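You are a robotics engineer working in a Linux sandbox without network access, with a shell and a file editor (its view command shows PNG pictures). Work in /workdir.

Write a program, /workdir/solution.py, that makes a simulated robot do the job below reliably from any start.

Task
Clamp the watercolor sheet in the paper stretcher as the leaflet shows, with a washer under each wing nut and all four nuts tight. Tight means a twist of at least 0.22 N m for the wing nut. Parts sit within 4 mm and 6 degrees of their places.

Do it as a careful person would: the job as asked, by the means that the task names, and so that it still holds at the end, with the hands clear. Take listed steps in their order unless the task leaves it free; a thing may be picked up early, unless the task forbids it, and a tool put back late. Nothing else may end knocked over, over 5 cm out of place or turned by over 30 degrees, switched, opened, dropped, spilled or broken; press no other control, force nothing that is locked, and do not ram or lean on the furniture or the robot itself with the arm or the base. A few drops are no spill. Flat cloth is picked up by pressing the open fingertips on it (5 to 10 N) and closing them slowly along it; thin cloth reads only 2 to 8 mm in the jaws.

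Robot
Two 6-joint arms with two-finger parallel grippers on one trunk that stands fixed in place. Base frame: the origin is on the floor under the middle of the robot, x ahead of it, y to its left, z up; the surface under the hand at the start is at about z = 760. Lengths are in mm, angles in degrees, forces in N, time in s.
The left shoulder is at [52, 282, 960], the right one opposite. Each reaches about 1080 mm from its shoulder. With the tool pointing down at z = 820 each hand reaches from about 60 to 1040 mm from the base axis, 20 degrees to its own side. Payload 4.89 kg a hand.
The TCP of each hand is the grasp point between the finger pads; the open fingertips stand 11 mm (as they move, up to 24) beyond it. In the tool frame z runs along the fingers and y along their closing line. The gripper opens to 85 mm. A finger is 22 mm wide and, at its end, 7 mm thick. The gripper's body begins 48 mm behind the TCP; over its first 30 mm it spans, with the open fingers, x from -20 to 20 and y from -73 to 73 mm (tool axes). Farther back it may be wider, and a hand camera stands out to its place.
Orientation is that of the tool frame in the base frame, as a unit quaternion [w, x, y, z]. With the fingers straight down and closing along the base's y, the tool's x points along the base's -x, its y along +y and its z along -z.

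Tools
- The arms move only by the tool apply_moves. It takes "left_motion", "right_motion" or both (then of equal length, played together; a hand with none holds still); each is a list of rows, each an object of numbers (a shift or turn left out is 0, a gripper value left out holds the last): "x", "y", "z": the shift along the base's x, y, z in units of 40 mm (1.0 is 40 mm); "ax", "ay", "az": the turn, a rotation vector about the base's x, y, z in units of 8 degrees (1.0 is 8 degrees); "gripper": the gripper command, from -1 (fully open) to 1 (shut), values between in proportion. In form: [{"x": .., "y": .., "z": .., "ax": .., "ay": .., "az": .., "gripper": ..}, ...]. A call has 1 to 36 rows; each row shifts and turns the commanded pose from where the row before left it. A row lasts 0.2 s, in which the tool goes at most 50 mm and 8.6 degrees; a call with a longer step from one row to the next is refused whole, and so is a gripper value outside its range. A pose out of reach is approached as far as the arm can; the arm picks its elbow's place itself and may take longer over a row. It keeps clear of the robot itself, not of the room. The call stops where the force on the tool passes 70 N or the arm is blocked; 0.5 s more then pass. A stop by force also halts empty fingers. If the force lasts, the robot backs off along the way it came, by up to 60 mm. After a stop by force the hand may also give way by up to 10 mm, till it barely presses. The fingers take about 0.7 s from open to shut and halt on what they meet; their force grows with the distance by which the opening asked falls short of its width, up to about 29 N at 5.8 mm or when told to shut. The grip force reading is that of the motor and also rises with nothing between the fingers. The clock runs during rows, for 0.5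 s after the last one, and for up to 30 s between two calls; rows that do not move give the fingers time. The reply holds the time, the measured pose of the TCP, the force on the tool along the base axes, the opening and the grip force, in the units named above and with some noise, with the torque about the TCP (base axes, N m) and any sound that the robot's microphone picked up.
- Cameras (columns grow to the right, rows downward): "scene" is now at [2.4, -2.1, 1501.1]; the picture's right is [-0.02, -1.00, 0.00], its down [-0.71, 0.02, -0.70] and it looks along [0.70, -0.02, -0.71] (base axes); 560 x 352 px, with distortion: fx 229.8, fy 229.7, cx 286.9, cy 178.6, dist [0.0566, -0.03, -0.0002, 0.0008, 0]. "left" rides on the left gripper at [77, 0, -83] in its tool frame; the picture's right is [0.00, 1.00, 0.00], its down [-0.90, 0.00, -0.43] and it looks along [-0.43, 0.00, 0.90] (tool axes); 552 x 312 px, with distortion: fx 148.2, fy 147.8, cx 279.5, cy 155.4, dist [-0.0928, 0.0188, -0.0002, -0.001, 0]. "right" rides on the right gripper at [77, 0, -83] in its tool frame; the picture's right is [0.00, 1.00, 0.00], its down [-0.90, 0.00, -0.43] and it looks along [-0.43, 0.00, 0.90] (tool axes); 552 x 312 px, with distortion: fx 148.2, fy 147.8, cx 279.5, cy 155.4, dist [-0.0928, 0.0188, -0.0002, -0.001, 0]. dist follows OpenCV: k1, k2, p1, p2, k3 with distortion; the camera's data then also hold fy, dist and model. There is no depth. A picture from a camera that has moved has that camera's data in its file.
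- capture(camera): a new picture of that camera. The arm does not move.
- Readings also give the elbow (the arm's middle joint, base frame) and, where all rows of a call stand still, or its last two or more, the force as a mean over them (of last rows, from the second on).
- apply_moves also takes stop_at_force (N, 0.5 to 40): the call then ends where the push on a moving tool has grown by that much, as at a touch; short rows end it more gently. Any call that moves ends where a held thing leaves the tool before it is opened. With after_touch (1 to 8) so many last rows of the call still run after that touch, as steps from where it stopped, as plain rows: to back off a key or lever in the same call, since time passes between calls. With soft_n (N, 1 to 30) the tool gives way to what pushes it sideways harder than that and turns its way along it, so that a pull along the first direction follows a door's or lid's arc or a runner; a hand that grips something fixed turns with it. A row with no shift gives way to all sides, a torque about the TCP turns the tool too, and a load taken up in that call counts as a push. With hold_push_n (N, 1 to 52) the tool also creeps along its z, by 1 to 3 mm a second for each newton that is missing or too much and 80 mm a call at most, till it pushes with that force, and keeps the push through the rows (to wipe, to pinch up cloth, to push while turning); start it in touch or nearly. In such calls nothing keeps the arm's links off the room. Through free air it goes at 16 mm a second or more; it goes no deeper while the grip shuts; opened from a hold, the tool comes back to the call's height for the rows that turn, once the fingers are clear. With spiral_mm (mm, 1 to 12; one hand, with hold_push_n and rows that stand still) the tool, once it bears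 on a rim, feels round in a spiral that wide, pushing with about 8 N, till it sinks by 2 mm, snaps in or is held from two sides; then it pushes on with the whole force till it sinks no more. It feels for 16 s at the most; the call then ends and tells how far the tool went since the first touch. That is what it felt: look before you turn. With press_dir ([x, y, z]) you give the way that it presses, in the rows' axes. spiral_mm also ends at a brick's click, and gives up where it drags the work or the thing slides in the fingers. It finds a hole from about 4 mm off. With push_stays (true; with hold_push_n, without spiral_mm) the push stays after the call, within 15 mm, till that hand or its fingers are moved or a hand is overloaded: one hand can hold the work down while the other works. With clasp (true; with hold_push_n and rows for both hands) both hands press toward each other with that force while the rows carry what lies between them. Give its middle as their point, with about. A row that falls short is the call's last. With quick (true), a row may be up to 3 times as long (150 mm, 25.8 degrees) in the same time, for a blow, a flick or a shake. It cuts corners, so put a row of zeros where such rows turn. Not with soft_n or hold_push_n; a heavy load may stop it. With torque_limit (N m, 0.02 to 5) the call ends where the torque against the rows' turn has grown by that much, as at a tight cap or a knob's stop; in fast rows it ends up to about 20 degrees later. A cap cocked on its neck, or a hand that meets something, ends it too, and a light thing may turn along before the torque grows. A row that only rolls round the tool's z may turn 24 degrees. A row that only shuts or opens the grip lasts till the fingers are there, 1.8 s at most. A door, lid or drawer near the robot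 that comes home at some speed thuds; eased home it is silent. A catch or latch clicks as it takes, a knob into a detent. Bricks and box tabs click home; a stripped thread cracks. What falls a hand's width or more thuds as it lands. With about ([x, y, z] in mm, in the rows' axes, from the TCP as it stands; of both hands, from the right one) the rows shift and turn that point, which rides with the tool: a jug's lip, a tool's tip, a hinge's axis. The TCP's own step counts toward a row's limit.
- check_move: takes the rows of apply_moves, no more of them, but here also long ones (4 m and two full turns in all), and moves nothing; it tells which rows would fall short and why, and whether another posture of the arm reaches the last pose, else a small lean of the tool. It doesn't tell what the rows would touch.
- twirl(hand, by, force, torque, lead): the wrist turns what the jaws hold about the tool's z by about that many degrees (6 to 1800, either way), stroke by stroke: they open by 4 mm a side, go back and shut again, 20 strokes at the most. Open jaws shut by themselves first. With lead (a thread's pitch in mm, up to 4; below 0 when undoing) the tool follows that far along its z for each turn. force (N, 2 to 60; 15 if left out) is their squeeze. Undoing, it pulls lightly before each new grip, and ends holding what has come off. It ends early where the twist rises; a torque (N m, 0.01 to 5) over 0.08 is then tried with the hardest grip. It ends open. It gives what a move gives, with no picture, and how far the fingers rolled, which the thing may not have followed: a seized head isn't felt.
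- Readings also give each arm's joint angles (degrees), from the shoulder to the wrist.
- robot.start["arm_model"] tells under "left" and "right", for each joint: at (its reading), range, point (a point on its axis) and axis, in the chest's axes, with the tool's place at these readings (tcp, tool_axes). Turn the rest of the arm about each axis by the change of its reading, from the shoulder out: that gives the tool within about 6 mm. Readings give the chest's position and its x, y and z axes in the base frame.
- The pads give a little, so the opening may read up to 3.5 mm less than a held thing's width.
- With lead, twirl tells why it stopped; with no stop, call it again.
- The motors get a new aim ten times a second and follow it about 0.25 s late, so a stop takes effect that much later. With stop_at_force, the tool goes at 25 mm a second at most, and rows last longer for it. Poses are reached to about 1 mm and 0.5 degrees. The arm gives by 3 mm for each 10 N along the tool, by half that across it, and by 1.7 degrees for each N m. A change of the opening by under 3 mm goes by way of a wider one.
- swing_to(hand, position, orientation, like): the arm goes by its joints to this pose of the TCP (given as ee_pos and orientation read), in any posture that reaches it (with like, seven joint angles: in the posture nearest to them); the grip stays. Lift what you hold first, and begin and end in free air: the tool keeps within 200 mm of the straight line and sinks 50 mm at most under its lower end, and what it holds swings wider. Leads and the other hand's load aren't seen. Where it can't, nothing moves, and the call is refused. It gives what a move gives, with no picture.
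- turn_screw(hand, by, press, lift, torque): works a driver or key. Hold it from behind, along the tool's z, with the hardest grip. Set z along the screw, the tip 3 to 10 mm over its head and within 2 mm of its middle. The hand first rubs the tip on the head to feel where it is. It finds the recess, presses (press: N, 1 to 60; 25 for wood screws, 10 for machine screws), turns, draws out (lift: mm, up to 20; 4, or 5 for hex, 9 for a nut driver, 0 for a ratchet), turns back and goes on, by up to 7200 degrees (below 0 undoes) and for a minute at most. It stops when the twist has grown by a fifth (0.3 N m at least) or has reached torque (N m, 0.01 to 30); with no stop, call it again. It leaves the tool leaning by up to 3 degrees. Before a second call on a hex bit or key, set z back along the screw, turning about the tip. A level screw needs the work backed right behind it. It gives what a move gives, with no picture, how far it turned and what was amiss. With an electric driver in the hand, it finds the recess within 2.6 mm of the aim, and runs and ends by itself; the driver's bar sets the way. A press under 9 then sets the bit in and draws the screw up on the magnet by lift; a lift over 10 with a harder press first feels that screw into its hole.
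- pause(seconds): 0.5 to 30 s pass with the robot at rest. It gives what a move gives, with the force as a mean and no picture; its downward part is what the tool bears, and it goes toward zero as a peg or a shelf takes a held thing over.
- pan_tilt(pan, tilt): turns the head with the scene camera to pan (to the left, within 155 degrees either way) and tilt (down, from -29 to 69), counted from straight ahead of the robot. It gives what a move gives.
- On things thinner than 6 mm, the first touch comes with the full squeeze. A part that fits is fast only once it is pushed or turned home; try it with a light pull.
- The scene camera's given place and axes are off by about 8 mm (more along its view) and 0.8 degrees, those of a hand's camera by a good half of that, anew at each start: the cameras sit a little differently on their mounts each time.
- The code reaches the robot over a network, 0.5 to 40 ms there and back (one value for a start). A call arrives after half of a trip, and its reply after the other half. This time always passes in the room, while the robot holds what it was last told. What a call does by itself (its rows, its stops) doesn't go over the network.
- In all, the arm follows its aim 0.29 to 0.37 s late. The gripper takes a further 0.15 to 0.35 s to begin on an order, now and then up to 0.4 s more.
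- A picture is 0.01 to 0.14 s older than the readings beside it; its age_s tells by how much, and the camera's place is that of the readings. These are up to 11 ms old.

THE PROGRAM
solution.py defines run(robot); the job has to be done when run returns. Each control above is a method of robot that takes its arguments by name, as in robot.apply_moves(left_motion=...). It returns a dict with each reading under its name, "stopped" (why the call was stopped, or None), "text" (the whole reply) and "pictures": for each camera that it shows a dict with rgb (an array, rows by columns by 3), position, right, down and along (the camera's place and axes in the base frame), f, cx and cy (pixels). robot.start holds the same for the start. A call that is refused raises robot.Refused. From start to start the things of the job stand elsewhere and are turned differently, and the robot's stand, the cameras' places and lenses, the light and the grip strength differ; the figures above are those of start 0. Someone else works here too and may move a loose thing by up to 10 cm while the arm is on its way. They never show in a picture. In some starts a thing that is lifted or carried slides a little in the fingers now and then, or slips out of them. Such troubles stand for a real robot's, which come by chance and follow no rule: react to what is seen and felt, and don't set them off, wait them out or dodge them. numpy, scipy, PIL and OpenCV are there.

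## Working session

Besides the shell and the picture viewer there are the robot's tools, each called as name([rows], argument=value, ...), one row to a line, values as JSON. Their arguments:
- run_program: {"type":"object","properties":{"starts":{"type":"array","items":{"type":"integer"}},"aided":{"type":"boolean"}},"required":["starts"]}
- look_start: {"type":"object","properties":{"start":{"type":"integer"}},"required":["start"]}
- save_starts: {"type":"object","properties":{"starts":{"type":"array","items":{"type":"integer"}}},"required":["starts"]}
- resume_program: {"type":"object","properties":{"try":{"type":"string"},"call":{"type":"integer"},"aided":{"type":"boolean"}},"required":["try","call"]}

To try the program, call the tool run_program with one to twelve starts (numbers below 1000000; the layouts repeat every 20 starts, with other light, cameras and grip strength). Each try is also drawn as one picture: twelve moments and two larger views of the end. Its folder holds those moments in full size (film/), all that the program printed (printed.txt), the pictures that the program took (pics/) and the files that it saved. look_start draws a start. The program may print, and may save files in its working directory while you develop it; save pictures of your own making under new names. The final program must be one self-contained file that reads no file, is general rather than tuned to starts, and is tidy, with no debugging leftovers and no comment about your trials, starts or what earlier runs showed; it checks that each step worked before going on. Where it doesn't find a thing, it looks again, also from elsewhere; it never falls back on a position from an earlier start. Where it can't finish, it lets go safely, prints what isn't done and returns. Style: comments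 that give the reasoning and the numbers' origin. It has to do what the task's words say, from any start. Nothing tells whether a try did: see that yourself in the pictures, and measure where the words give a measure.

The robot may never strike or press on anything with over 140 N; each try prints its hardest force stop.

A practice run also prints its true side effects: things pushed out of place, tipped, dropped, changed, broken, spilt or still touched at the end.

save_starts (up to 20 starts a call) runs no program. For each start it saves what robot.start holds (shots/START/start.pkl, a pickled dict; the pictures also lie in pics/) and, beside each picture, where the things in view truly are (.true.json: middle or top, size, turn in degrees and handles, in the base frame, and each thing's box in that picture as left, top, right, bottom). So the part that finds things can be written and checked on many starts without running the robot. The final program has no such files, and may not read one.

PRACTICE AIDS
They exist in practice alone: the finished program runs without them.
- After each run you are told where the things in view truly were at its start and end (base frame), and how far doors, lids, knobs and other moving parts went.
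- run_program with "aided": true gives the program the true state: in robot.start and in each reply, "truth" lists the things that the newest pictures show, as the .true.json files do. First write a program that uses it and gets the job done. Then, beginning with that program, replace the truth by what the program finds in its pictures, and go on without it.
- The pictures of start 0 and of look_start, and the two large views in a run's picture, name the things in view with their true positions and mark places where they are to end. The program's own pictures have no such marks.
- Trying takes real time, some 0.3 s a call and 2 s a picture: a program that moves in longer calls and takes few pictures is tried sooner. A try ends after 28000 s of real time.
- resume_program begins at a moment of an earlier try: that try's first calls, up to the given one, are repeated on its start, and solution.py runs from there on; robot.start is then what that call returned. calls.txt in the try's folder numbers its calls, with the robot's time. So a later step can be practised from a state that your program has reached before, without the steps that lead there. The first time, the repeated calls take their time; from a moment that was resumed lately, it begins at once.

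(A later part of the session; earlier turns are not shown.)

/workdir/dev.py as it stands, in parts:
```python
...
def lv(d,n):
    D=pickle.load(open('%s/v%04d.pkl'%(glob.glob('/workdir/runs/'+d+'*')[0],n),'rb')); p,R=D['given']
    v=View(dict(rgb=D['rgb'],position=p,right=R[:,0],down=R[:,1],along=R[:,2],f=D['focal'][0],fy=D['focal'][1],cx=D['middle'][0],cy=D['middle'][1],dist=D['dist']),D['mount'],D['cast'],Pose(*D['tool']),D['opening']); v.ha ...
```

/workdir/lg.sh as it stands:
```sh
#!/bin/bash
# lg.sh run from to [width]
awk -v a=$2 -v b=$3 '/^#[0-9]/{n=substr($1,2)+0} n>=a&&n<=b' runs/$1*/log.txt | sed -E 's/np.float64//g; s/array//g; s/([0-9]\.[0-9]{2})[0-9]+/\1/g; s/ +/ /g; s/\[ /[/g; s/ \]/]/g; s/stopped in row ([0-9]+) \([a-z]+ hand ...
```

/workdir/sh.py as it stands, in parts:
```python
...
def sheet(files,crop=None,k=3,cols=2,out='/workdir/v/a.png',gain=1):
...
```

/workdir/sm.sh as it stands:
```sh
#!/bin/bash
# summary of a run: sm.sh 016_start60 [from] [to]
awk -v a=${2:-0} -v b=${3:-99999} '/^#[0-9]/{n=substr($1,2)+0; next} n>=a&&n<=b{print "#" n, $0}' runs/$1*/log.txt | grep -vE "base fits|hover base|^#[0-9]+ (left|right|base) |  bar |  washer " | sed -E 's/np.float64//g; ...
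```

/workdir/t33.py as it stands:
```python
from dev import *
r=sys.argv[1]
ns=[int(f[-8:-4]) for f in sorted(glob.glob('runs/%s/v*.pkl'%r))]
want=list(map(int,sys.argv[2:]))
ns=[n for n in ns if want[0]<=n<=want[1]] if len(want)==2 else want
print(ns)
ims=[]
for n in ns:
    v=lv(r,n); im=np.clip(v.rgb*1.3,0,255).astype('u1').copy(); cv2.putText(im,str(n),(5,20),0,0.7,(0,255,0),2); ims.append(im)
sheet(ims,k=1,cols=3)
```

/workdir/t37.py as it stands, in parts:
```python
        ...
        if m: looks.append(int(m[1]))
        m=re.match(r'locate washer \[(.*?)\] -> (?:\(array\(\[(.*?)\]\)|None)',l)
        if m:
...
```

```bash
cd /workdir && ./lg.sh 024_start216 298 308 150; ./lg.sh 024_start216 324 334 150; python3 t33.py 024_start216 288 460
```

```text
#298 look left
take washer [0.31 -0.25 -0.41] 0.75
#299 t509 l n3 [593.9 209.7 811.3] yaw 0.1 lean 0.3 F [-0.3 0. -0.1] T [0.02 -0.01 0.04] w 31.6 {saf6} 
#300 t510 l n3 [592.7 209.7 811.3] yaw 0.1 lean 0.3 F [-0.8 -0.8 1.] T [-0.02 0.01 0.01] w 31.6 {saf6} 
#301 t512 l n4 [593.7 210.3 798.5] yaw 0.1 lean 0.3 F [-0.5 0.2 0.6] T [-0.02 -0.04 -0.01] w 31.6 {saf5} 
#302 t514 l n1 [593.8 210.4 797.5] yaw 0.1 lean 0.4 F [-0.4 0.3 0.2] T [-0.01 -0.01 0.] w 20.1 
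#303 t515 l n3 [594. 210.3 822.5] yaw 0.1 lean 0.4 F [-1. 0. -0.9] T [0. 0. 0.] w 20.1 
#304 t516 l n2 [592.4 210.2 867.3] yaw 0.1 lean 0.3 F [0.2 0.4 0.2] T [-0.01 0. -0.02] w 20.1 
#305 t518 l n4 [624.7 97.4 860.8] yaw -0.5 lean 0.1 F [0.9 0. -0.1] T [0.01 0. -0.03] w 0.0 
SETBACK the washer has slipped out of the fingers
#306 t519 l n1 [624.4 98.2 860.9] yaw -0.5 lean 0.1 F [0. 0.2 0.3] T [-0.01 -0.01 -0.02] w 31.9 
#307 t521 l n4 [624. 98.3 885.] yaw -0.5 lean 0.1 F [-0.8 0. -0.3] T [0. 0.01 -0.02] w 31.9 
#308 t522 l n1 [624. 98.3 884.9] yaw -0.5 lean 0.1 F [-0.7 0. -0.4] T [0.03 0. -0.02] w 31.9 
#324 look left
take washer [-0. -0.61 -0.12] 0.43
#325 t546 l n3 [593.3 269.4 812.9] yaw 60.0 lean 0.1 F [-0.2 0.1 -0.2] T [-0.01 0. 0.] w 31.7 {saf6} 
#326 t547 l n4 [593.3 270.4 798.6] yaw 60.0 lean 0.1 F [0.1 0. 0.2] T [-0.01 0.02 0.03] w 31.7 {saf5} 
#327 t549 l n1 [593.4 270.4 798.6] yaw 60.0 lean 0.1 F [-0.9 -0.2 0.7] T [0.02 -0.04 0.] w 19.1 
#328 t550 l n3 [593.8 270.5 823.] yaw 60.0 lean 0.1 F [-0.9 0.5 -0.3] T [-0.02 -0.01 0.] w 19.1 
#329 t551 l n1 [594.8 272.6 868.7] yaw 60.0 lean 0.1 F [0.2 0.2 0.] T [-0.01 0.01 -0.01] w 18.7 
#330 t553 l n9 [612. 160.7 867.2] yaw 21.1 lean 0.3 F [0.3 0.6 -0.2] T [-0.08 -0.01 0.03] w 0.2 STOP7 held thing left the tool; the commanded pose is 
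SETBACK the left hand was stopped: STOP7 held thing left the tool; the commanded pose is now the measured one
#331 t554 l n1 [612.1 163.2 867.4] yaw 22.0 lean 0.3 F [-0.1 0.9 -0.3] T [0. -0.03 -0.02] w 31.8 
#332 t557 l n8 [682.5 490.8 907.4] yaw 0.1 lean 0.1 F [-0.7 -0.4 0.2] T [-0.02 0.04 -0.02] w 85.0 
#333 t560 r n11 [725.5 11.9 936.] yaw 3.3 lean 0.1 F [0. -0.3 0.4] T [-0.05 0. -0.01] w 85.3 
#334 look right
 base fits [(([688.45, 12.37]), 93.62, (0.86)), (([688.45, 12.37]), 93.62, (0.86))]
CHECK washer 0.0 [-3.3 -0.01 0.] False
[290, 293, 296, 298, 311, 313, 316, 319, 322, 324, 334, 337, 339, 342, 345, 347, 358, 368, 370, 373, 376, 379, 382, 389, 402, 404, 407, 410, 418, 427, 429, 431, 433, 436, 440, 443, 446, 448, 450, 452, 455, 458, 460]
```

```bash
cd /workdir && python3 t33.py 024_start216 296 311 313 334 337 427 429 431 433 436 443 446 448 450 455
```

```text
[296, 311, 313, 334, 337, 427, 429, 431, 433, 436, 443, 446, 448, 450, 455]
```

View /workdir/v/a.png

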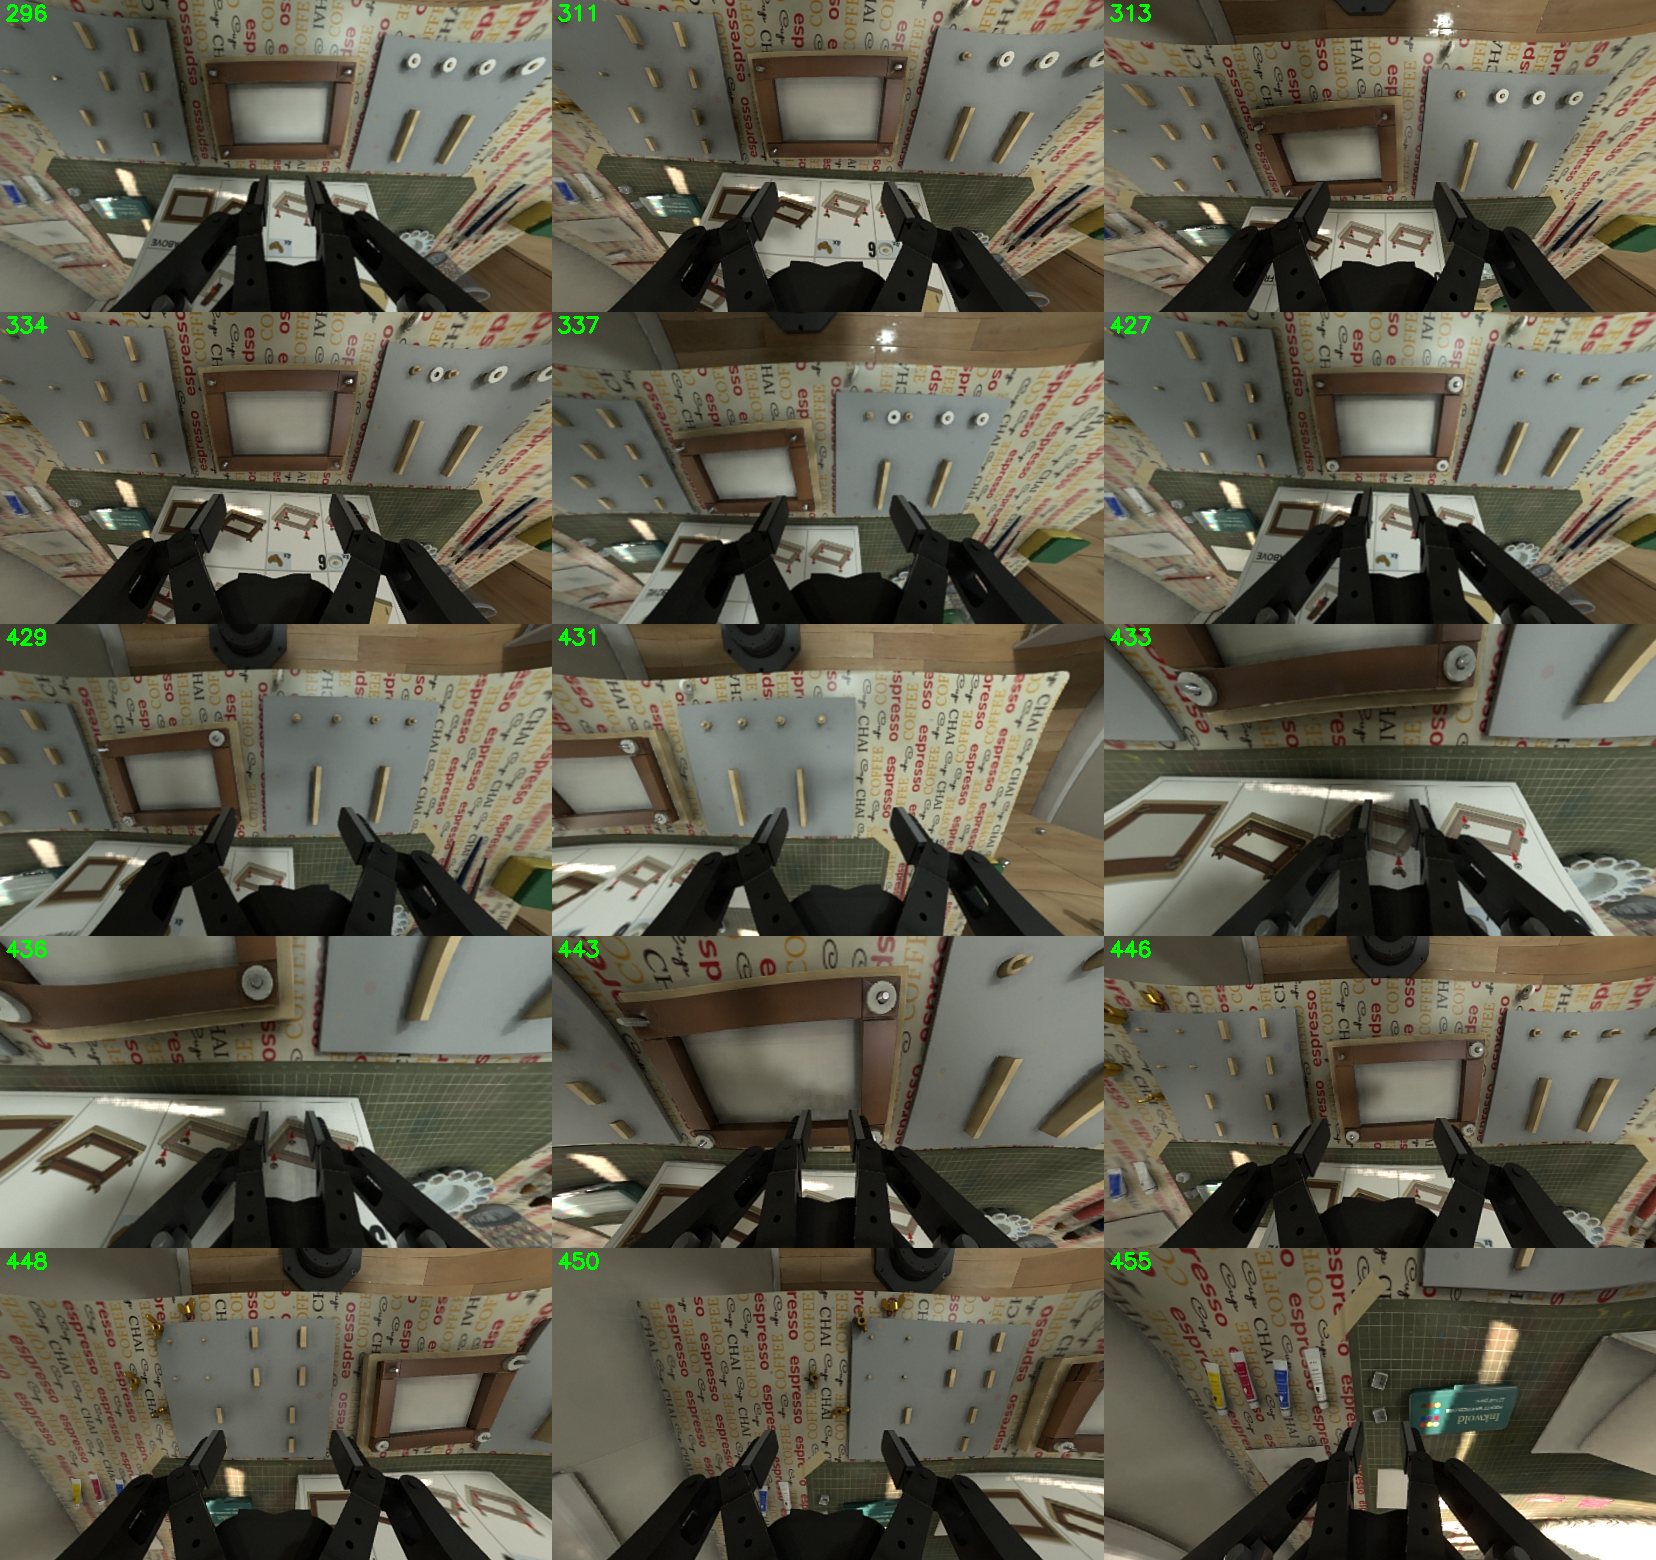

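```bash
cd /workdir && cat dev.py | head -50; python3 - <<'E'
from dev import *
import cv2
ims=[]
r='024_start216'
for n,(c,rr) in ((313,(300,62)),(337,(300,62)),(429,(272,60)),(431,(137,62)),(446,(420,58)),(427,(350,10)),(334,(352,10)),(311,(352,10)),(296,(352,10))):
    v=lv(r,n); im=np.clip(v.rgb*1.3,0,255).astype('u1'); r0=max(0,rr-25); im=im[r0:r0+50,c-35:c+35].copy(); im=cv2.resize(im,None,fx=7,fy=7,interpolation=cv2.INTER_CUBIC); cv2.putText(im,str(n),(5,20),0,0.7,(0,255,0),2); ims.append(im)
sheet(ims,k=1,cols=3)
E
sed -n '/^def colours/,/^class View/p;/^class View/,/^def outline/p' src/b_vision.py | head -150
```

```text
import sys,glob,os,pickle,json,time
exec(open('/workdir/src/a_geometry.py').read()); exec(open('/workdir/src/b_vision.py').read())
if os.path.exists('/workdir/src/c_finding.py'): exec(open('/workdir/src/c_finding.py').read())
from sh import sheet
np.set_printoptions(precision=2,suppress=True,linewidth=160)
def loadrun(d,redo=False):
    D=pickle.load(open(d+'/data.pkl','rb'))
    V={n:View(p,tool=Pose(*pose)) for n,c,p,pose in D['tags']}
    for n,c,p,pose in D['tags']: V[n].hand=c
    T=D['truth']; get=lambda n:[t for t in T if t['name']==n]
    P=np.array(get('watercolor sheet')[0]['centre']); x=P[0]-36; yb=P[1]-590
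    if redo or not os.path.exists(d+'/fix2.npy'):
        t=time.time()
        fr,z,e=calibrate([V['R%d'%i] for i in range(5)],(x-170,x+130,yb-360,yb+200),760,True); print(fr,z,e)
        fl,z,e=calibrate([V['L%d'%i] for i in range(1,5)],(x-170,x+130,P[1]-220,P[1]+330),760,True); print(fl,z,e,time.time()-t)
        np.save(d+'/fix2.npy',np.array([fl,fr]))
    fl,fr=np.load(d+'/fix2.npy')
    cast={'right':np.median([V['R%d'%i].cast for i in range(5)],0),'left':np.median([V['L%d'%i].cast for i in range(1,5)],0)}
    for v in V.values(): v.cast=cast[v.hand]; v.set_mount(fl if v.hand=='left' else fr)
    return V,get,D,x,yb
def draw(v,items,k=3,crop=None,gain=1.4,pad=15,size=None):
    im=np.clip(cv2.resize(v.rgb,None,fx=k,fy=k,interpolation=cv2.INTER_CUBIC)*gain,0,255).astype('u1'); al=[]
    for s,p in items:
        pts,n,_=outline(s,p,v); uv=v.project(pts); al.append(uv)
        for a in uv:
            if abs(a).max()<2000: cv2.circle(im,(int((a[0]+.5)*k),int((a[1]+.5)*k)),1,(0,255,0),-1)
    if size:
        c=(np.median(np.concatenate(al),0)*k).astype(int); im=cv2.copyMakeBorder(im,size,size,size,size,0); c=np.clip(c,0,[552*k,312*k])
        return im[c[1]+size-size//2:c[1]+size+size//2,c[0]+size-size//2:c[0]+size+size//2]
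    if crop: im=im[crop[1]*k:crop[3]*k,crop[0]*k:crop[2]*k]
    return im
def lv(d,n):
    D=pickle.load(open('%s/v%04d.pkl'%(glob.glob('/workdir/runs/'+d+'*')[0],n),'rb')); p,R=D['given']
    v=View(dict(rgb=D['rgb'],position=p,right=R[:,0],down=R[:,1],along=R[:,2],f=D['focal'][0],fy=D['focal'][1],cx=D['middle'][0],cy=D['middle'][1],dist=D['dist']),D['mount'],D['cast'],Pose(*D['tool']),D['opening']); v.hand=D['hand']; return v
class View:
    """One picture with its camera; `tool` and `opening` tell where the own fingers hide things."""

    def __init__(self, picture, mount=np.zeros(6), cast=None, tool=None, opening=FULL_OPENING):
        self.rgb = np.asarray(picture["rgb"], np.float32)
        u, _, vt = np.linalg.svd(np.array([picture[k] for k in ("right", "down", "along")], float).T)
        self.given = Pose(picture["position"], u @ vt)
        self.focal = np.array([picture["f"], picture.get("fy", picture["f"])])
        self.middle = np.array([picture["cx"], picture["cy"]])
        self.dist = np.array(picture.get("dist", np.zeros(5)), float)
        self.tool, self.opening = tool, opening
        self.cast = self.own_cast() if cast is None else cast
        self.set_mount(mount)

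    def set_mount(self, mount):
        """Corrects the given camera pose by a shift and a turn in the camera's own axes."""
        self.camera = self.given * Pose(mount[:3], turn(mount[3:]))
        self.cache = {}

    def own_cast(self):
        """The median log colour ratios: most of the room is near grey, so this is the cast."""
        part = self.rgb[:self.rgb.shape[0] * 2 // 3] + 3
        return np.median(np.log(part[..., :2] / part[..., 1:]).reshape(-1, 2), axis=0)

    def distort(self, x, y):
        k1, k2, p1, p2, k3 = self.dist
        r2 = x * x + y * y
        gain = 1 + r2 * (k1 + r2 * (k2 + r2 * k3))
        return (x * gain + 2 * p1 * x * y + p2 * (r2 + 2 * x * x),
                y * gain + p1 * (r2 + 2 * y * y) + 2 * p2 * x * y)

    def project(self, points):
        q = (np.asarray(points, float) - self.camera.p) @ self.camera.R
        # The lens polynomial folds back far outside the picture, so such points are pushed away.
        off_axis = np.hypot(q[..., 0], q[..., 1])
        limit = 2.4 if self.dist[1] >= 0 else 1.6
        depth = np.maximum(q[..., 2], off_axis / limit + 1e-6)
        uv = np.stack(self.distort(q[..., 0] / depth, q[..., 1] / depth), -1) * self.focal
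        return self.middle + uv * np.where(depth > q[..., 2], 3.0, 1.0)[..., None]

    def plan(self, image, area, z, step=1.0, how=cv2.INTER_LINEAR):
        """The image as seen from above on the level z; rows run along x, columns along y."""
        x, y = np.meshgrid(np.arange(area[0], area[1], step), np.arange(area[2], area[3], step), indexing="ij")
        return sample(image, self.project(np.stack([x, y, np.full_like(x, z)], -1)), how)

    def paint(self, solids, pose, grow=0):
        """The mask of convex solids; their edges are cut up because the lens bends them."""
        mask = np.zeros(self.rgb.shape[:2], np.uint8)
        for solid in solids:
            ring = pose(solid)[self.hull(pose(solid))]
            dense = np.linspace(ring, np.roll(ring, -1, 0), 8, endpoint=False).swapaxes(0, 1)
            cv2.fillPoly(mask, [np.int32(self.project(dense.reshape(-1, 3)) * 8)], 1, shift=3)
        return cv2.dilate(mask, np.ones((2 * grow + 1,) * 2, np.uint8))

    def gnomonic(self, points, toward):
        """Central projection on a plane that faces `toward`; straight lines stay straight."""
        axis = unit(toward - self.camera.p)
        across = unit(np.cross(self.camera.R[:, 1], axis))
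        d = points - self.camera.p
        return 1000 * np.c_[d @ across, d @ np.cross(axis, across)] / np.maximum(d @ axis, 1.0)[:, None]

    def hull(self, points):
        xy = self.gnomonic(points, points.mean(0)).astype(np.float32)
        return cv2.convexHull(xy, returnPoints=False).ravel()

    @property
    def clear(self):
        """1 where the picture shows the room, 0 at its border and on the own gripper."""
        if "clear" not in self.cache:
            mask = np.zeros(self.rgb.shape[:2], np.uint8)
            mask[2:-2, 20:-20] = 1
            if self.tool is not None:
                tip, gap = fingertip(self.opening), self.opening / 2
                solids = [box((-20, 20), (-75, 75), (-75, tip - 62))]
                for s in (1, -1):
                    solids.append(box((-11, 11), (s * gap, s * (gap + 8)), (tip - 40, tip)))
                    solids.append(np.r_[box((-11, 11), (s * gap, s * (gap + 9)), (tip - 8,)),
                                        box((-18, 18), (s * gap, s * (gap + 22)), (tip - 42,)),
                                        box((-20, 20), (0, s * 72), (-70,))])
                mask[self.paint(solids, self.tool, 2) > 0] = 0
            self.cache["clear"] = mask
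        return self.cache["clear"]

    def colour(self, name):
        """How much each pixel looks like a material, 0 to 1, from log ratios less the cast.

        As (red/green, green/blue) the cloth reads (0, 0), the grey boards (-0.06, -0.12), the
        base (0.06, 0.12), the bars (0.25, 0.1), red print (0.7, -0.2) and brass (0.2, 0.8).
        """
        if name not in self.cache:
            rgb = cv2.GaussianBlur(self.rgb, (0, 0), 0.6) + 3
            red = np.log(rgb[..., 0] / rgb[..., 1]) - self.cast[0]
            yellow = np.log(rgb[..., 1] / rgb[..., 2]) - self.cast[1]
            light = np.log(rgb[..., 1] / np.median(rgb[:rgb.shape[0] * 2 // 3, :, 1]))
            if name == "pine":
                like = ramp(red + yellow, 0.03, 0.16) * ramp(red, 0.22, 0.14) * ramp(yellow, 0.45, 0.3)
            elif name == "mahogany":
                like = (ramp(red, 0.06, 0.17) * ramp(red - yellow, -0.12, -0.02) * ramp(red - yellow, 0.5, 0.35)
                        * ramp(yellow, -0.16, -0.08))
            elif name == "wood":
                like = np.maximum(self.colour("pine"), self.colour("mahogany"))
            elif name == "brass":
                like = ramp(yellow + 0.25 * np.clip(-light, -0.5, 0.6), 0.3, 0.6) * ramp(red, 0.5, 0.35)
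            elif name == "nylon":       # small and white: lighter than what lies around it
                nearby = cv2.medianBlur(self.rgb[..., 1].astype(np.uint8), 41) + 3.0
                like = ramp(np.log(rgb[..., 1] / nearby), 0.05, 0.4) * ramp(red + yellow, 0.22, 0.12)
            else:                       # paper: in the hand's shadow it is no lighter than most of the room
                like = ramp(light, -0.35, 0.8) * ramp(red + yellow, 0.12, 0.04)
            self.cache[name] = like.astype(np.float32)
        return self.cache[name]


def calibrate(views, area):
    """Finds how a hand camera really sits, from the cloth's print seen in several poses.

    The right mount makes all views agree on the table's plane.
    """
    mount, half = np.zeros(6), 10
    for reach in (26, 4, 3):        # the given mount can put the print 25 mm off
        for view in views:
            view.set_mount(mount)
        plans = [v.plan(v.rgb.mean(2), area, TABLE_Z, 1.0, cv2.INTER_CUBIC) for v in views]
        margin = np.ones((2 * (half + min(reach, 12)) + 1,) * 2, np.uint8)
        usable = [cv2.erode(v.plan(v.clear, area, TABLE_Z, 1.0, cv2.INTER_NEAREST), margin, borderValue=0)
                  for v in views]
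        padded = [cv2.copyMakeBorder(p, *[reach] * 4, cv2.BORDER_REPLICATE) for p in plans]
        pairs = []
        for i, j in itertools.combinations(range(len(views)), 2):
            corners = cv2.goodFeaturesToTrack(plans[i], 100, 0.01, 10, mask=usable[i] & usable[j], blockSize=9)
            found = []
            for c, r in ([] if corners is None else corners[:, 0].astype(int)):
                match = cv2.matchTemplate(
                    padded[j][r - half:r + half + 2 * reach + 1, c - half:c + half + 2 * reach + 1],
                    plans[i][r - half:r + half + 1, c - half:c + half + 1], cv2.TM_CCOEFF_NORMED)
                a, b = np.unravel_index(match.argmax(), match.shape)
                if match[a, b] > 0.85 and 0 < a < 2 * reach and 0 < b < 2 * reach:
                    spot = vec(area[0] + r, area[2] + c, TABLE_Z)
                    found.append((spot, spot + vec(a - reach + peak_offset(*match[a - 1:a + 2, b]),
                                                   b - reach + peak_offset(*match[a, b - 1:b + 2]))))
            if found:
                pairs.append([(views[k].given, views[k].camera.inverse()(spots))
                              for k, spots in zip((i, j), np.swapaxes(found, 0, 1))])
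        if sum(len(pair[0][1]) for pair in pairs) < 40:
            break

        def landing(x, given, rays):
            camera = given * Pose(x[:3], turn(x[3:]))
            rays = rays @ camera.R.T
            return camera.p[:2] + rays[:, :2] * (TABLE_Z - camera.p[2]) / rays[:, 2:]
```

View /workdir/v/a.png

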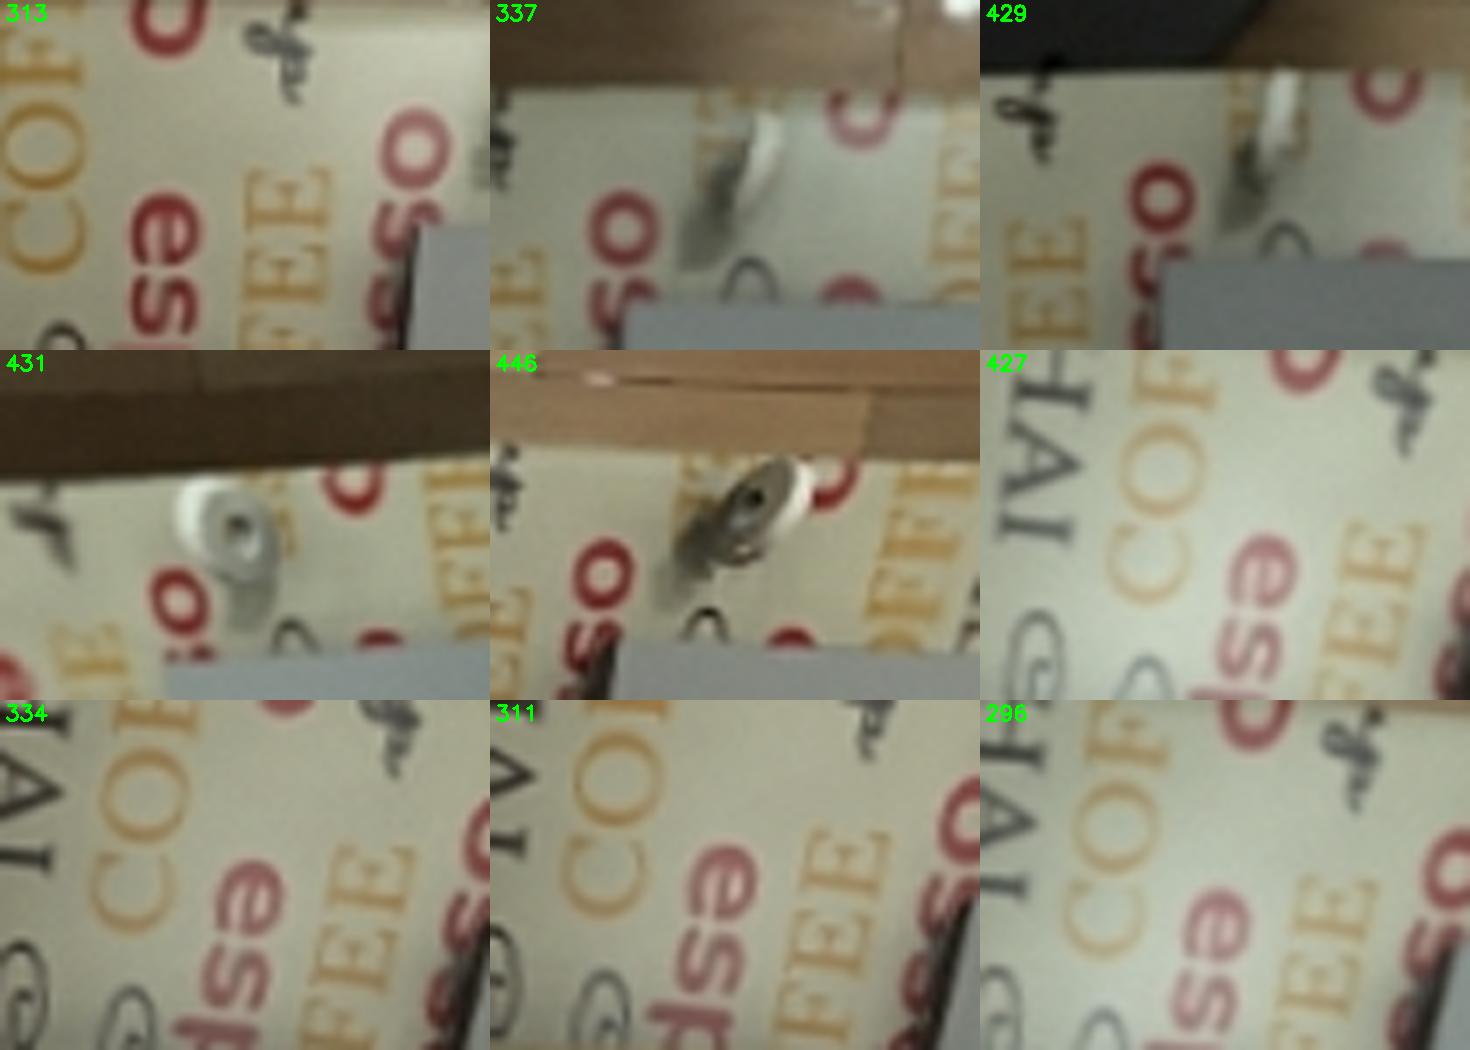

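```bash
cd /workdir && sed -n '/^def outline/,$p' src/b_vision.py; sed -n '/^class Shape/,$p' src/a_geometry.py; cat drop.py
```

```text
def outline(shape, pose, view):
    """Points of the part on its visible outline, and the picture's direction out of the part."""
    solids = [pose(s) for s in shape.solids]
    middle = pose(shape.corners).mean(0)
    flats = [view.gnomonic(s, middle).astype(np.float32) for s in solids]
    hulls = [cv2.convexHull(f, returnPoints=False).ravel() for f in flats]
    rings = [(k, solids[k][h], 1) for k, h in enumerate(hulls)]
    rims = [pose(hole[int(pose.R[2, 2] > 0)]) for hole in shape.holes if abs(pose.R[2, 2]) > 0.6]
    rings += [(None, rim[view.hull(rim)], -1) for rim in rims]
    points, ahead, signs, on_hole = [], [], [], []
    for k, ring, sign in rings:
        edges = np.roll(ring, -1, 0) - ring
        lengths = np.linalg.norm(edges, axis=1)
        ends = np.cumsum(lengths)
        along = np.arange(0.5 * shape.spacing, ends[-1], shape.spacing if sign > 0 else 1.5)
        n = np.searchsorted(ends, along)
        spots = ring[n] + edges[n] * (1 - (ends[n] - along) / lengths[n])[:, None]
        xy = view.gnomonic(spots, middle)
        outward = view.gnomonic(spots + 0.1 * unit(edges[n]), middle) - xy
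        outward = unit(np.c_[outward[:, 1], -outward[:, 0]] + 1e-12)
        keep = np.ones(len(spots), bool)
        if k is not None:       # where another of its solids lies right outside, there is no outline
            probes = xy + outward * 700 / np.linalg.norm(middle - view.camera.p)
            for other, (f, h) in enumerate(zip(flats, hulls)):
                if other != k:
                    keep &= [cv2.pointPolygonTest(f[h], (float(x), float(y)), False) < 0 for x, y in probes]
        points.append(spots[keep])
        ahead.append(spots[keep] + 0.1 * unit(edges[n])[keep])
        signs.append(np.full(keep.sum(), sign))
    points, ahead, signs = map(np.concatenate, (points, ahead, signs))
    tangent = unit(view.project(ahead) - view.project(points) + 1e-12)
    return points, np.c_[tangent[:, 1], -tangent[:, 0]] * signs[:, None], signs < 0


def find_edges(shape, pose, view, reach, clear):
    """Looks up to `reach` pixels across the outline for the part's edge.

    An edge is where the colour changes most while the part's own colour ends.  Returns the
    points, their directions, where the edge was found, how plain it is there (0 to 1), and
    which points are on holes.
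    """
    points, normals, on_hole = outline(shape, pose, view)
    uv = view.project(points)
    steps = np.arange(-reach - 2.5, reach + 2.6, 0.5)
    seen = sample(clear, uv[:, None] + normals[:, None] * vec(-2, 0, 2)[:, None], cv2.INTER_NEAREST).all(1)
    if seen.sum() < 4:
        return points[:0], normals[:0], uv[:0], np.zeros(0), on_hole[:0]
    points, normals, uv, on_hole = points[seen], normals[seen], uv[seen], on_hole[seen]
    lines = uv[:, None] + normals[:, None] * steps[:, None]
    sideways = 0.8 * np.c_[normals[:, 1], -normals[:, 0]][:, None]
    rgb = sum(sample(view.rgb, lines + s * sideways, cv2.INTER_CUBIC) for s in (-1, 0, 1)) / 3
    like = sample(view.colour(shape.colour), lines)
    if shape.colour == "mahogany":      # a bar's hole shows its own dark wall, so it goes by brightness
        light = rgb.mean(2)
        like[on_hole] = (light / (light.max(1, keepdims=True) + 1))[on_hole]
    n = len(steps)
    ending = sum(like[:, 5 - k:n - 5 - k] - like[:, 5 + k:n - 5 + k] for k in (2, 3, 4, 5)) / 4
    change = np.linalg.norm(rgb[:, 6:n - 4] - rgb[:, 4:n - 6], axis=2)
    inner = steps[5:-5]
    score = np.maximum(ending, 0) * change * np.exp(-0.5 * (inner / (reach + 0.5)) ** 2)
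    score *= sample(clear, lines[:, 5:-5], cv2.INTER_NEAREST)
    rows, best = np.arange(len(uv)), np.clip(score.argmax(1), 1, len(inner) - 2)
    plain = ramp(ending[rows, best], 0.08, 0.35) * ramp(change[rows, best], 1.5, 6.0)
    for _ in range(2):                  # climb to the steepest point, which blur does not shift
        near = np.stack([change[rows, best + k] for k in (-1, 0, 1)])
        best = np.clip(best + near.argmax(0) - 1, 1, len(inner) - 2)
    offset = inner[best] + 0.5 * peak_offset(*(change[rows, best + k] for k in (-1, 0, 1)))
    return points, normals, uv + normals * offset[:, None], plain, on_hole


def fit(shape, start, views, freedom=ANY_WAY, reaches=(6, 4, 2, 1.5), axes=np.eye(3), hidden=()):
    """Moves a part's pose until its outline lies on the edges in the pictures.

    `freedom` is the expected size of the shifts along and the turns about `axes` (0: none);
    `hidden` lists (shape, pose) of things in front.  The returned pose carries `quality`, the
    share of its visible outline that lies on an edge, and `holes`, the same for its holes alone.
    """
    freedom = np.array(freedom, float)
    masks = []
    for view in views:
        mask = view.clear.copy()
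        for other, where in hidden:
            mask[view.paint(other.solids, where, 2) > 0] = 0
        masks.append(mask)

    def posed(x):
        return start.moved(axes @ (x[:3] * freedom[:3]), axes @ (x[3:] * freedom[3:]))

    def gaps(x, found):
        pose = posed(x)
        return np.concatenate([((v.project(pose(local)) - at) * normals).sum(1) for v, local, normals, at in found])

    x = np.zeros(6)
    for reach in reaches:
        pose, found, plain, on_hole = posed(x), [], [], []
        for view, mask in zip(views, masks):
            points, normals, at, clarity, holes = find_edges(shape, pose, view, reach, mask)
            found.append((view, pose.inverse()(points), normals, at))
            plain.append(clarity)
            on_hole.append(holes)
        plain, on_hole = np.concatenate(plain), np.concatenate(on_hole)
        gap = gaps(x, found)
        if len(gap) == 0:
            break
        slope = np.stack([(gaps(x + 1e-3 * e, found) - gap) / 1e-3 for e in np.eye(6)], 1)
        step = np.zeros(6)
        for scale in np.geomspace(reach, max(0.3, reach / 4), 6):
            # Neighbouring points err together, hence an error of a whole pixel for each of them.
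            weight = plain / (1 + ((gap + slope @ step) / scale) ** 2)
            step = -np.linalg.solve(slope.T @ (weight[:, None] * slope) + np.eye(6), slope.T @ (weight * gap) + x)
        x = x + step
    pose = posed(x)
    gap = gaps(x, found)
    agrees = plain * ramp(np.abs(gap), 1.0, 0.5)
    pose.quality = float(agrees.mean()) if len(gap) >= 12 else 0.0
    pose.holes = float(agrees[on_hole].mean()) if on_hole.any() else 0.0
    return pose


class Shape:
    """A part as its colour, convex solids (corner lists) and the lower and upper rim of each hole.

    `spacing` is that of the points on its outline, `mouth` the height at which a stud enters it.
    """

    def __init__(self, name, colour, solids, holes=(), spacing=4.0, mouth=0.0):
        self.name, self.colour, self.solids, self.holes = name, colour, solids, holes
        self.spacing, self.mouth = spacing, mouth
        self.corners = np.concatenate(solids)
        self.length = np.ptp(self.corners[:, 0])
        self.spine = np.outer(np.linspace(-0.4, 0.4, 9), (self.length, 0, 0))


def bar_shape(name, hole_x, lap_zs):
    half, sides = BAR_WIDTH / 2, (-BAR_WIDTH / 2, BAR_WIDTH / 2)
    solids = [box((half - hole_x, hole_x - half), sides, (-7, 7)),
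              box((-hole_x - half, hole_x + half), sides, lap_zs)]
    holes = [[disc(3.5, z, (s * hole_x, 0), 12) for z in lap_zs] for s in (1, -1)]
    return Shape(name, "mahogany", solids, holes, 3.0, lap_zs[0])


def wing(side):
    profile = [(5.5, 3), (11, 4.5), (16, 10), (17, 14), (15.5, 18.5), (13, 20), (9.5, 19.5), (7, 15), (5.5, 10)]
    return np.array([(side * r, y, z) for r, z in profile for y in (-1.8, 1.8)])


STUDS = np.array([(STUD_X, STUD_Y), (-STUD_X, -STUD_Y), (STUD_X, -STUD_Y), (-STUD_X, STUD_Y)])

# Frames: x along the length (the wings), z up; the origin is under the middle, for bars in it.
BASE = Shape("stretcher", "pine", [np.r_[box((-118, 118), (-85, 85), (1.75, BASE_SIZE[2] - 1.75)),
                                         box((-116.25, 116.25), (-83.25, 83.25), (0, BASE_SIZE[2]))]])
SHEET = Shape("sheet", "white", [box((-105, 105), (-74, 74), (0, SHEET_SIZE[2]))],
              [[disc(4.5, z, s, 12) for z in (0, SHEET_SIZE[2])] for s in STUDS])
BAR_SIDES = PLAY + BAR_WIDTH * np.array([-0.5, 0.5])       # of a fitted bar, outward from its studs
FRAME = Shape("frame", "mahogany",
              [box((-105, 105), s * (STUD_Y + BAR_SIDES), (SHEET_TOP, FRAME_TOP)) for s in (1, -1)]
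              + [box(s * (STUD_X + BAR_SIDES), (-74, 74), (SHEET_TOP, FRAME_TOP)) for s in (1, -1)])
SHORT_BAR = bar_shape("short bar", STUD_Y, (-7, 0))
LONG_BAR = bar_shape("long bar", STUD_X, (0, 7))
BARS = (SHORT_BAR, LONG_BAR)
WASHER = Shape("washer", "nylon", [np.r_[disc(WASHER_RADIUS, 0), disc(WASHER_RADIUS, WASHER_HEIGHT)]], (), 1.5)
NUT = Shape("wing nut", "brass", [np.r_[disc(HUB_RADIUS, 0), disc(6.3, HUB_HEIGHT)], wing(1), wing(-1)], (), 1.2)




# ---- development only: forced drops
_rng, _plan, _count = [None], {}, {}
def _setup(robot):
    _rng[0] = np.random.default_rng(int(abs(robot.start["left_ee_pos"][0] * 1000 + robot.start["right_ee_pos"][1] * 77 + robot.start["pictures"]["scene"]["f"] * 999)))
    r = _rng[0]
    _plan.update({"washer": {int(r.integers(0, 2)), int(r.integers(3, 5))}, "wing nut": {int(r.integers(0, 4))}, ("short bar", "long bar")[int(r.integers(0, 2))]: {int(r.integers(0, 2))}})
_travel = Hand.travel
def _droptravel(self, goal, opening=None):
    if self.load and not hasattr(self.load, "counted"):
        self.load.counted = True
        name = self.load.shape.name; n = _count.get(name, 0); _count[name] = n + 1
        if n in _plan.get(name, ()):
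            f = float(np.clip(_rng[0].uniform(-0.1, 1.0), 0, 1)); here = self.pose
            p = here.p + (goal.p - here.p) * f
            if f > 0: _travel(self, Pose((p[0], p[1], TRAVEL_Z), downward(tool_yaw(here))))
            print("SETBACK forced drop of", name, "at", round(f, 2), self.pose.p)
            self.play([grip_row(self.load.opening)]); self.play([row(UP * 40)]); self.grip(0)
            raise Setback("slipped")
    return _travel(self, goal, opening)
Hand.travel = _droptravel
_run2 = run
def run(robot):
    _setup(robot); _run2(robot)
```

```bash
cd /workdir && for r in runs/020*; do echo "== $(basename $r): $(./sm.sh $(basename $r) 0 9999 110 | grep -E 'DROP|locate washer|Done|Not done|SETBACK.*washer' | grep -A3 -E 'DROP.*washer|SETBACK.*washer' | sed -E 's/locate washer//; s/SETBACK the//' | cut -c1-75 | head -8 | tr '\n' ';')"; done
```

```text
== 020_start120: #212 SETBACK forced drop of washer at 0.27 [649.6 276. 869.1];#227  [648.44 369.29 775.] -> (([648.18, 368.86, 775.]), 0.0, 0.0);#262  [648.2 367.57 775.] -> None;#268  [650.14 427.59 775.] -> (([650.19, 428.76, 775.]), 0.0, 0.0);--;#307 SETBACK forced drop of washer at 0.23 [682.2 413.9 866.5];#322  [679.55 404.64 775.] -> (([680.62, 405.1 , 768.]), 0.0, 0.0);#356  [815.86 200.87 775.] -> None;
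== 020_start126: #288 SETBACK forced drop of washer at 0.59 [718.3 118.7 867.7];#302  [717.89 126.96 775.] -> (([716. , 126.77, 780.8]), 0.0, 0.0);#309  fingers do not get down beside the washer;#318  [716. 126.77 780.8] -> (([715.72, 126.88, 780.8]), 0.0, 0.0);#324  fingers do not get down beside the washer;#333  [715.72 126.88 780.8] -> (([715.97, 126.85, 780.8]), 0.0, 0.0);#340  fingers do not get down beside the washer;#349  [715.97 126.85 780.8] -> (([716.05, 126.87, 780.8]), 0.0, 0.0);
== 020_start127: #216 SETBACK forced drop of washer at 0.12 [504.4 93.4 867.];#231  [501.68 168.41 775.] -> (([501.19, 167.6 , 775.]), 0.0, 0.0);#257  [500.74 166.9 775.] -> None;#263  [502.07 227.19 775.] -> (([502.38, 227.58, 775.]), 0.0, 0.0);
== 020_start129: 
== 020_start130: #228 SETBACK forced drop of washer at 0.13 [551.1 317.5 867.2];#243  [542.49 334.98 775.] -> (([543.31, 335.54, 768.]), 0.0, 0.0);#276  [554.08 426.14 775.] -> (([554.37, 426.73, 775.]), 0.0, 0.0);#286 SETBACK forced drop of washer at 0.49 [629. 220.3 866.1];#300  [515.43 -24.63 775.] -> None;#307  [554.54 486.47 775.] -> (([554.9 , 487.14, 775.]), 0.0, 0.0);#342  [625.66 224.3 775.] -> None;
== 020_start131: #245 SETBACK forced drop of washer at 0.87 [676.3 -73.9 866.9];#259  [738.86 -168.71 775.] -> None;#265  [565.13 83.11 775.] -> None;#272  [542.39 280.17 775.] -> (([542.52, 281.33, 775.]), 0.0, 0.0);
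== 020_start133: #226 SETBACK forced drop of washer at 0.35 [652.9 172.8 869.1];#241  [652.58 175.68 775.] -> (([653.51, 176.38, 768.]), 0.0, 0.0);#275  [644.96 274.1 775.] -> (([644.87, 274.45, 775.]), 0.0, 0.0);#299  [646.98 334.36 775.] -> (([646.92, 334.59, 775.]), 0.0, 0.0);#308 SETBACK forced drop of washer at 0.14 [666.6 302.7 869.4];#323  [668. 333.11 775.] -> (([668.98, 333.99, 768.]), 0.0, 0.0);#332  fingers do not get down beside the washer;#343  [668.98 333.99 768.] -> (([668.99, 334.3 , 768.]), 0.0, 0.0);
== 020_start134: 
== 020_start136: #274 SETBACK forced drop of washer at 0.28 [636.8 175.3 867.4];#289  [635.94 171.52 775.] -> (([637.16, 171.06, 768.]), 0.0, 0.0);#318  [592.88 330.37 775.] -> (([593.02, 330.43, 775.]), 0.0, 0.0);#327 SETBACK forced drop of washer at 0.37 [649. 246.2 870.];#342  [648.64 239.72 775.] -> (([649.5 , 240.01, 768.]), 0.0, 0.0);#354  fingers do not get down beside the washer;#365  [649.5 240.01 768.] -> (([649.5 , 240.04, 768.]), 0.0, 0.0);#377  fingers do not get down beside the washer;
== 020_start137: #221 SETBACK forced drop of washer at 0.17 [621.1 258.3 868.4];#236  [620.26 269.83 775.] -> (([621.17, 270.25, 768.]), 0.0, 0.0);#263  [592.74 379.55 775.] -> (([592.77, 379.75, 775.]), 0.0, 0.0);#273 SETBACK forced drop of washer at 0.95 [750.3 152.6 869.5];#287  [786.24 82.54 775.] -> None;#293  [767.52 -57.14 775.] -> None;#300  [592.55 440.31 775.] -> (([592.9 , 439.89, 775.]), 0.0, 0.0);
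== 020_start138: #235 SETBACK forced drop of washer at 0.2 [668. 195.9 867.5];#250  [666.79 200.86 775.] -> (([668.01, 200.84, 768.]), 0.0, 0.0);#258  fingers do not get down beside the washer;#269  [668.01 200.84 768.] -> (([667.99, 201.28, 768.]), 0.0, 0.0);#301  [645.42 332.84 775.] -> (([645.58, 332.94, 775.]), 0.0, 0.0);#330  [646.36 392.79 775.] -> (([646.13, 392.87, 775.]), 0.0, 0.0);#340 SETBACK forced drop of washer at 0.81 [645. 1.5 867.5];#354  [689.22 100.03 775.] -> (([681.44, 90.26, 794.8]), 0.0, 0.0);
== 020_start139: #236 SETBACK forced drop of washer at 0.21 [580.9 147.4 869.3];#251  [580.78 150.64 775.] -> (([581.5 , 151.03, 768.]), 0.0, 0.0);#282  [546.61 287.91 775.] -> (([546.36, 286.65, 775.]), 0.0, 0.0);#291 SETBACK forced drop of washer at 0.29 [592.9 218.2 870.9];#306  [593.06 220.98 775.] -> (([594.25, 221.35, 768.]), 0.0, 0.0);#318  fingers do not get down beside the washer;#329  [594.25 221.35 768.] -> (([594.29, 221.39, 768.]), 0.0, 0.0);#357  [547.37 348.3 775.] -> (([547.17, 347.2 , 775.]), 0.0, 0.0);
```

```bash
cd /workdir && for r in runs/020*; do b=$(basename $r); echo "$b washers fitted: $(grep -c 'CHECK washer.*True' $r/log.txt) drops: $(grep -c 'forced drop of washer' $r/log.txt) | $(./sm.sh $b 0 9999 120 | grep -E 'Done|Not done' | cut -c1-120)"; done; ./sm.sh 020_start126 286 380 120 | grep -v take | head; ./lg.sh 020_start126 303 311 150; ./lg.sh 020_start136 345 356 150
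```

```text
020_start120 washers fitted: 3 drops: 2 | #438 Not done: a washer and what follows (no loose washer was found).
020_start126 washers fitted: 1 drops: 1 | #389 Not done: a washer and what follows (the fingers do not get down beside the washer).
020_start127 washers fitted: 3 drops: 1 | #384 Not done: a washer and what follows (no loose washer was found).
020_start129 washers fitted: 0 drops: 0 | #357 Not done: a long bar and what follows (no loose long bar was found).
020_start130 washers fitted: 3 drops: 2 | #426 Not done: a washer and what follows (no loose washer was found).
020_start131 washers fitted: 3 drops: 1 | #412 Not done: a washer and what follows (no loose washer was found).
020_start133 washers fitted: 4 drops: 2 | #558 Not done: a wing nut and what follows (the wing nut has been moved).
020_start134 washers fitted: 0 drops: 0 | #135 Not done: a short bar and what follows (no loose short bar was found).
020_start136 washers fitted: 4 drops: 2 | #865 Done: the sheet is clamped and all four wing nuts are tight.
020_start137 washers fitted: 3 drops: 2 | #391 Not done: a washer and what follows (no loose washer was found).
020_start138 washers fitted: 3 drops: 2 | #444 Not done: a washer and what follows (no loose washer was found).
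020_start139 washers fitted: 4 drops: 2 | #728 Not done: a wing nut and what follows (the fingers do not get down beside the wing nut).
#288 SETBACK forced drop of washer at 0.59 [718.3 118.7 867.7]
#291 SETBACK slipped
#295 CHECK washer 0.04 [-5.26 3.28 0.] False
#302 locate washer [717.89 126.96 775.] -> (([716. , 126.77, 780.8]), 0.0, 0.0)
#309 SETBACK the fingers do not get down beside the washer
#313 CHECK washer 0.07 [-4. 4.23 0.] False
#318 locate washer [716. 126.77 780.8] -> (([715.72, 126.88, 780.8]), 0.0, 0.0)
#324 SETBACK the fingers do not get down beside the washer
#328 CHECK washer 0.14 [-4.26 4.99 0.] False
#333 locate washer [715.72 126.88 780.8] -> (([715.97, 126.85, 780.8]), 0.0, 0.0)
#303 t407 r n1 [774. 126.5 868.4] yaw 0.1 lean 0.3 F [-0.3 0.2 -0.7] T [-0.01 -0.01 -0.02] w 31.7 
#304 t410 r n9 [714.8 126.9 835.2] yaw 59.7 lean 0.3 F [-0.6 -0.1 0.] T [-0.01 0.02 -0.01] w 31.7 
#305 look right
take washer [0.32 0.79 -0.09] 0.56
#306 t411 r n3 [716.7 126.8 818.4] yaw 59.6 lean 0.2 F [-2. 0.8 2.7] T [-0.02 0. -0.01] w 31.6 {saf6} 
#307 t412 r n3 [716.1 126.6 818.4] yaw 60.3 lean 0.3 F [-0.3 1.2 3.2] T [0.02 -0.05 0.] w 31.6 {saf6} 
#308 t413 r n4 [716.1 126.5 818.3] yaw 60.1 lean 0.3 F [0. 0.8 1.1] T [0.01 -0.02 0.01] w 32.2 {saf5} STOP3 touch
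#309 t414 r n1 [715.8 126.7 819.2] yaw 60.1 lean 0.3 F [-0.9 0.1 0.3] T [-0.03 0. 0.01] w 32.2 
SETBACK the fingers do not get down beside the washer
#310 t416 r n4 [715.5 125.6 843.6] yaw 60.1 lean 0.3 F [-0.5 1.1 0.2] T [-0.02 0.03 0.01] w 32.2 
#311 t416 r n1 [715.2 126.6 867.5] yaw 60.1 lean 0.3 F [-0.5 0. -0.3] T [-0.01 0.01 0.] w 32.2 
#345 look left
 base fits [(([688.03, 11.99]), 93.35, (0.83)), (([688.03, 11.99]), 93.35, (0.83))]
#346 t478 l n10 [647.7 237.5 818.4] yaw 59.9 lean 0.1 F [0.2 0.3 -0.3] T [0. -0.01 0.03] w 32.1 
#347 look left
take washer [0.05 -0.58 -0.02] 0.45
#348 t479 l n3 [650.5 240.5 806.8] yaw 59.9 lean 0.2 F [-0.9 -1.3 3.4] T [-0.01 -0.02 -0.01] w 32.1 {saf6} 
#349 t480 l n3 [650.5 240.4 806.6] yaw 59.9 lean 0.4 F [0.3 0.1 7.] T [0.05 -0.14 0.02] w 32.2 {saf6} 
#350 t482 l n3 [650.1 240.6 806.7] yaw 60.0 lean 0.3 F [1.1 -0.3 9.2] T [-0.02 -0.19 0.] w 32.2 {saf6} 
#351 t483 l n3 [650.7 240.3 806.3] yaw 59.9 lean 0.5 F [1.4 -1.4 11.8] T [0. -0.3 0.03] w 33.1 {saf6} 
#352 t484 l n3 [650.1 240.5 806.3] yaw 59.9 lean 0.6 F [1.9 0.3 13.6] T [0.03 -0.31 -0.04] w 33.1 {saf6} 
#353 t486 l n4 [650. 240.7 806.8] yaw 59.9 lean 0.1 F [0. 0.1 2.8] T [0.01 -0.06 -0.01] w 32.3 {saf5} STOP3 touch
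#354 t486 l n1 [648.5 239.7 806.9] yaw 59.9 lean 1.1 F [0.4 -0.3 0.] T [-0.03 0.02 0.01] w 32.3 
SETBACK the fingers do not get down beside the washer
#355 t488 l n4 [648.6 239.7 831.2] yaw 59.9 lean 1.1 F [0.9 -0.5 1.4] T [0. -0.02 -0.02] w 32.3 
#356 t489 l n1 [648.3 240.8 869.5] yaw 59.9 lean 0.9 F [-1.3 -0.1 0.4] T [0.03 0.02 -0.01] w 32.3 
```

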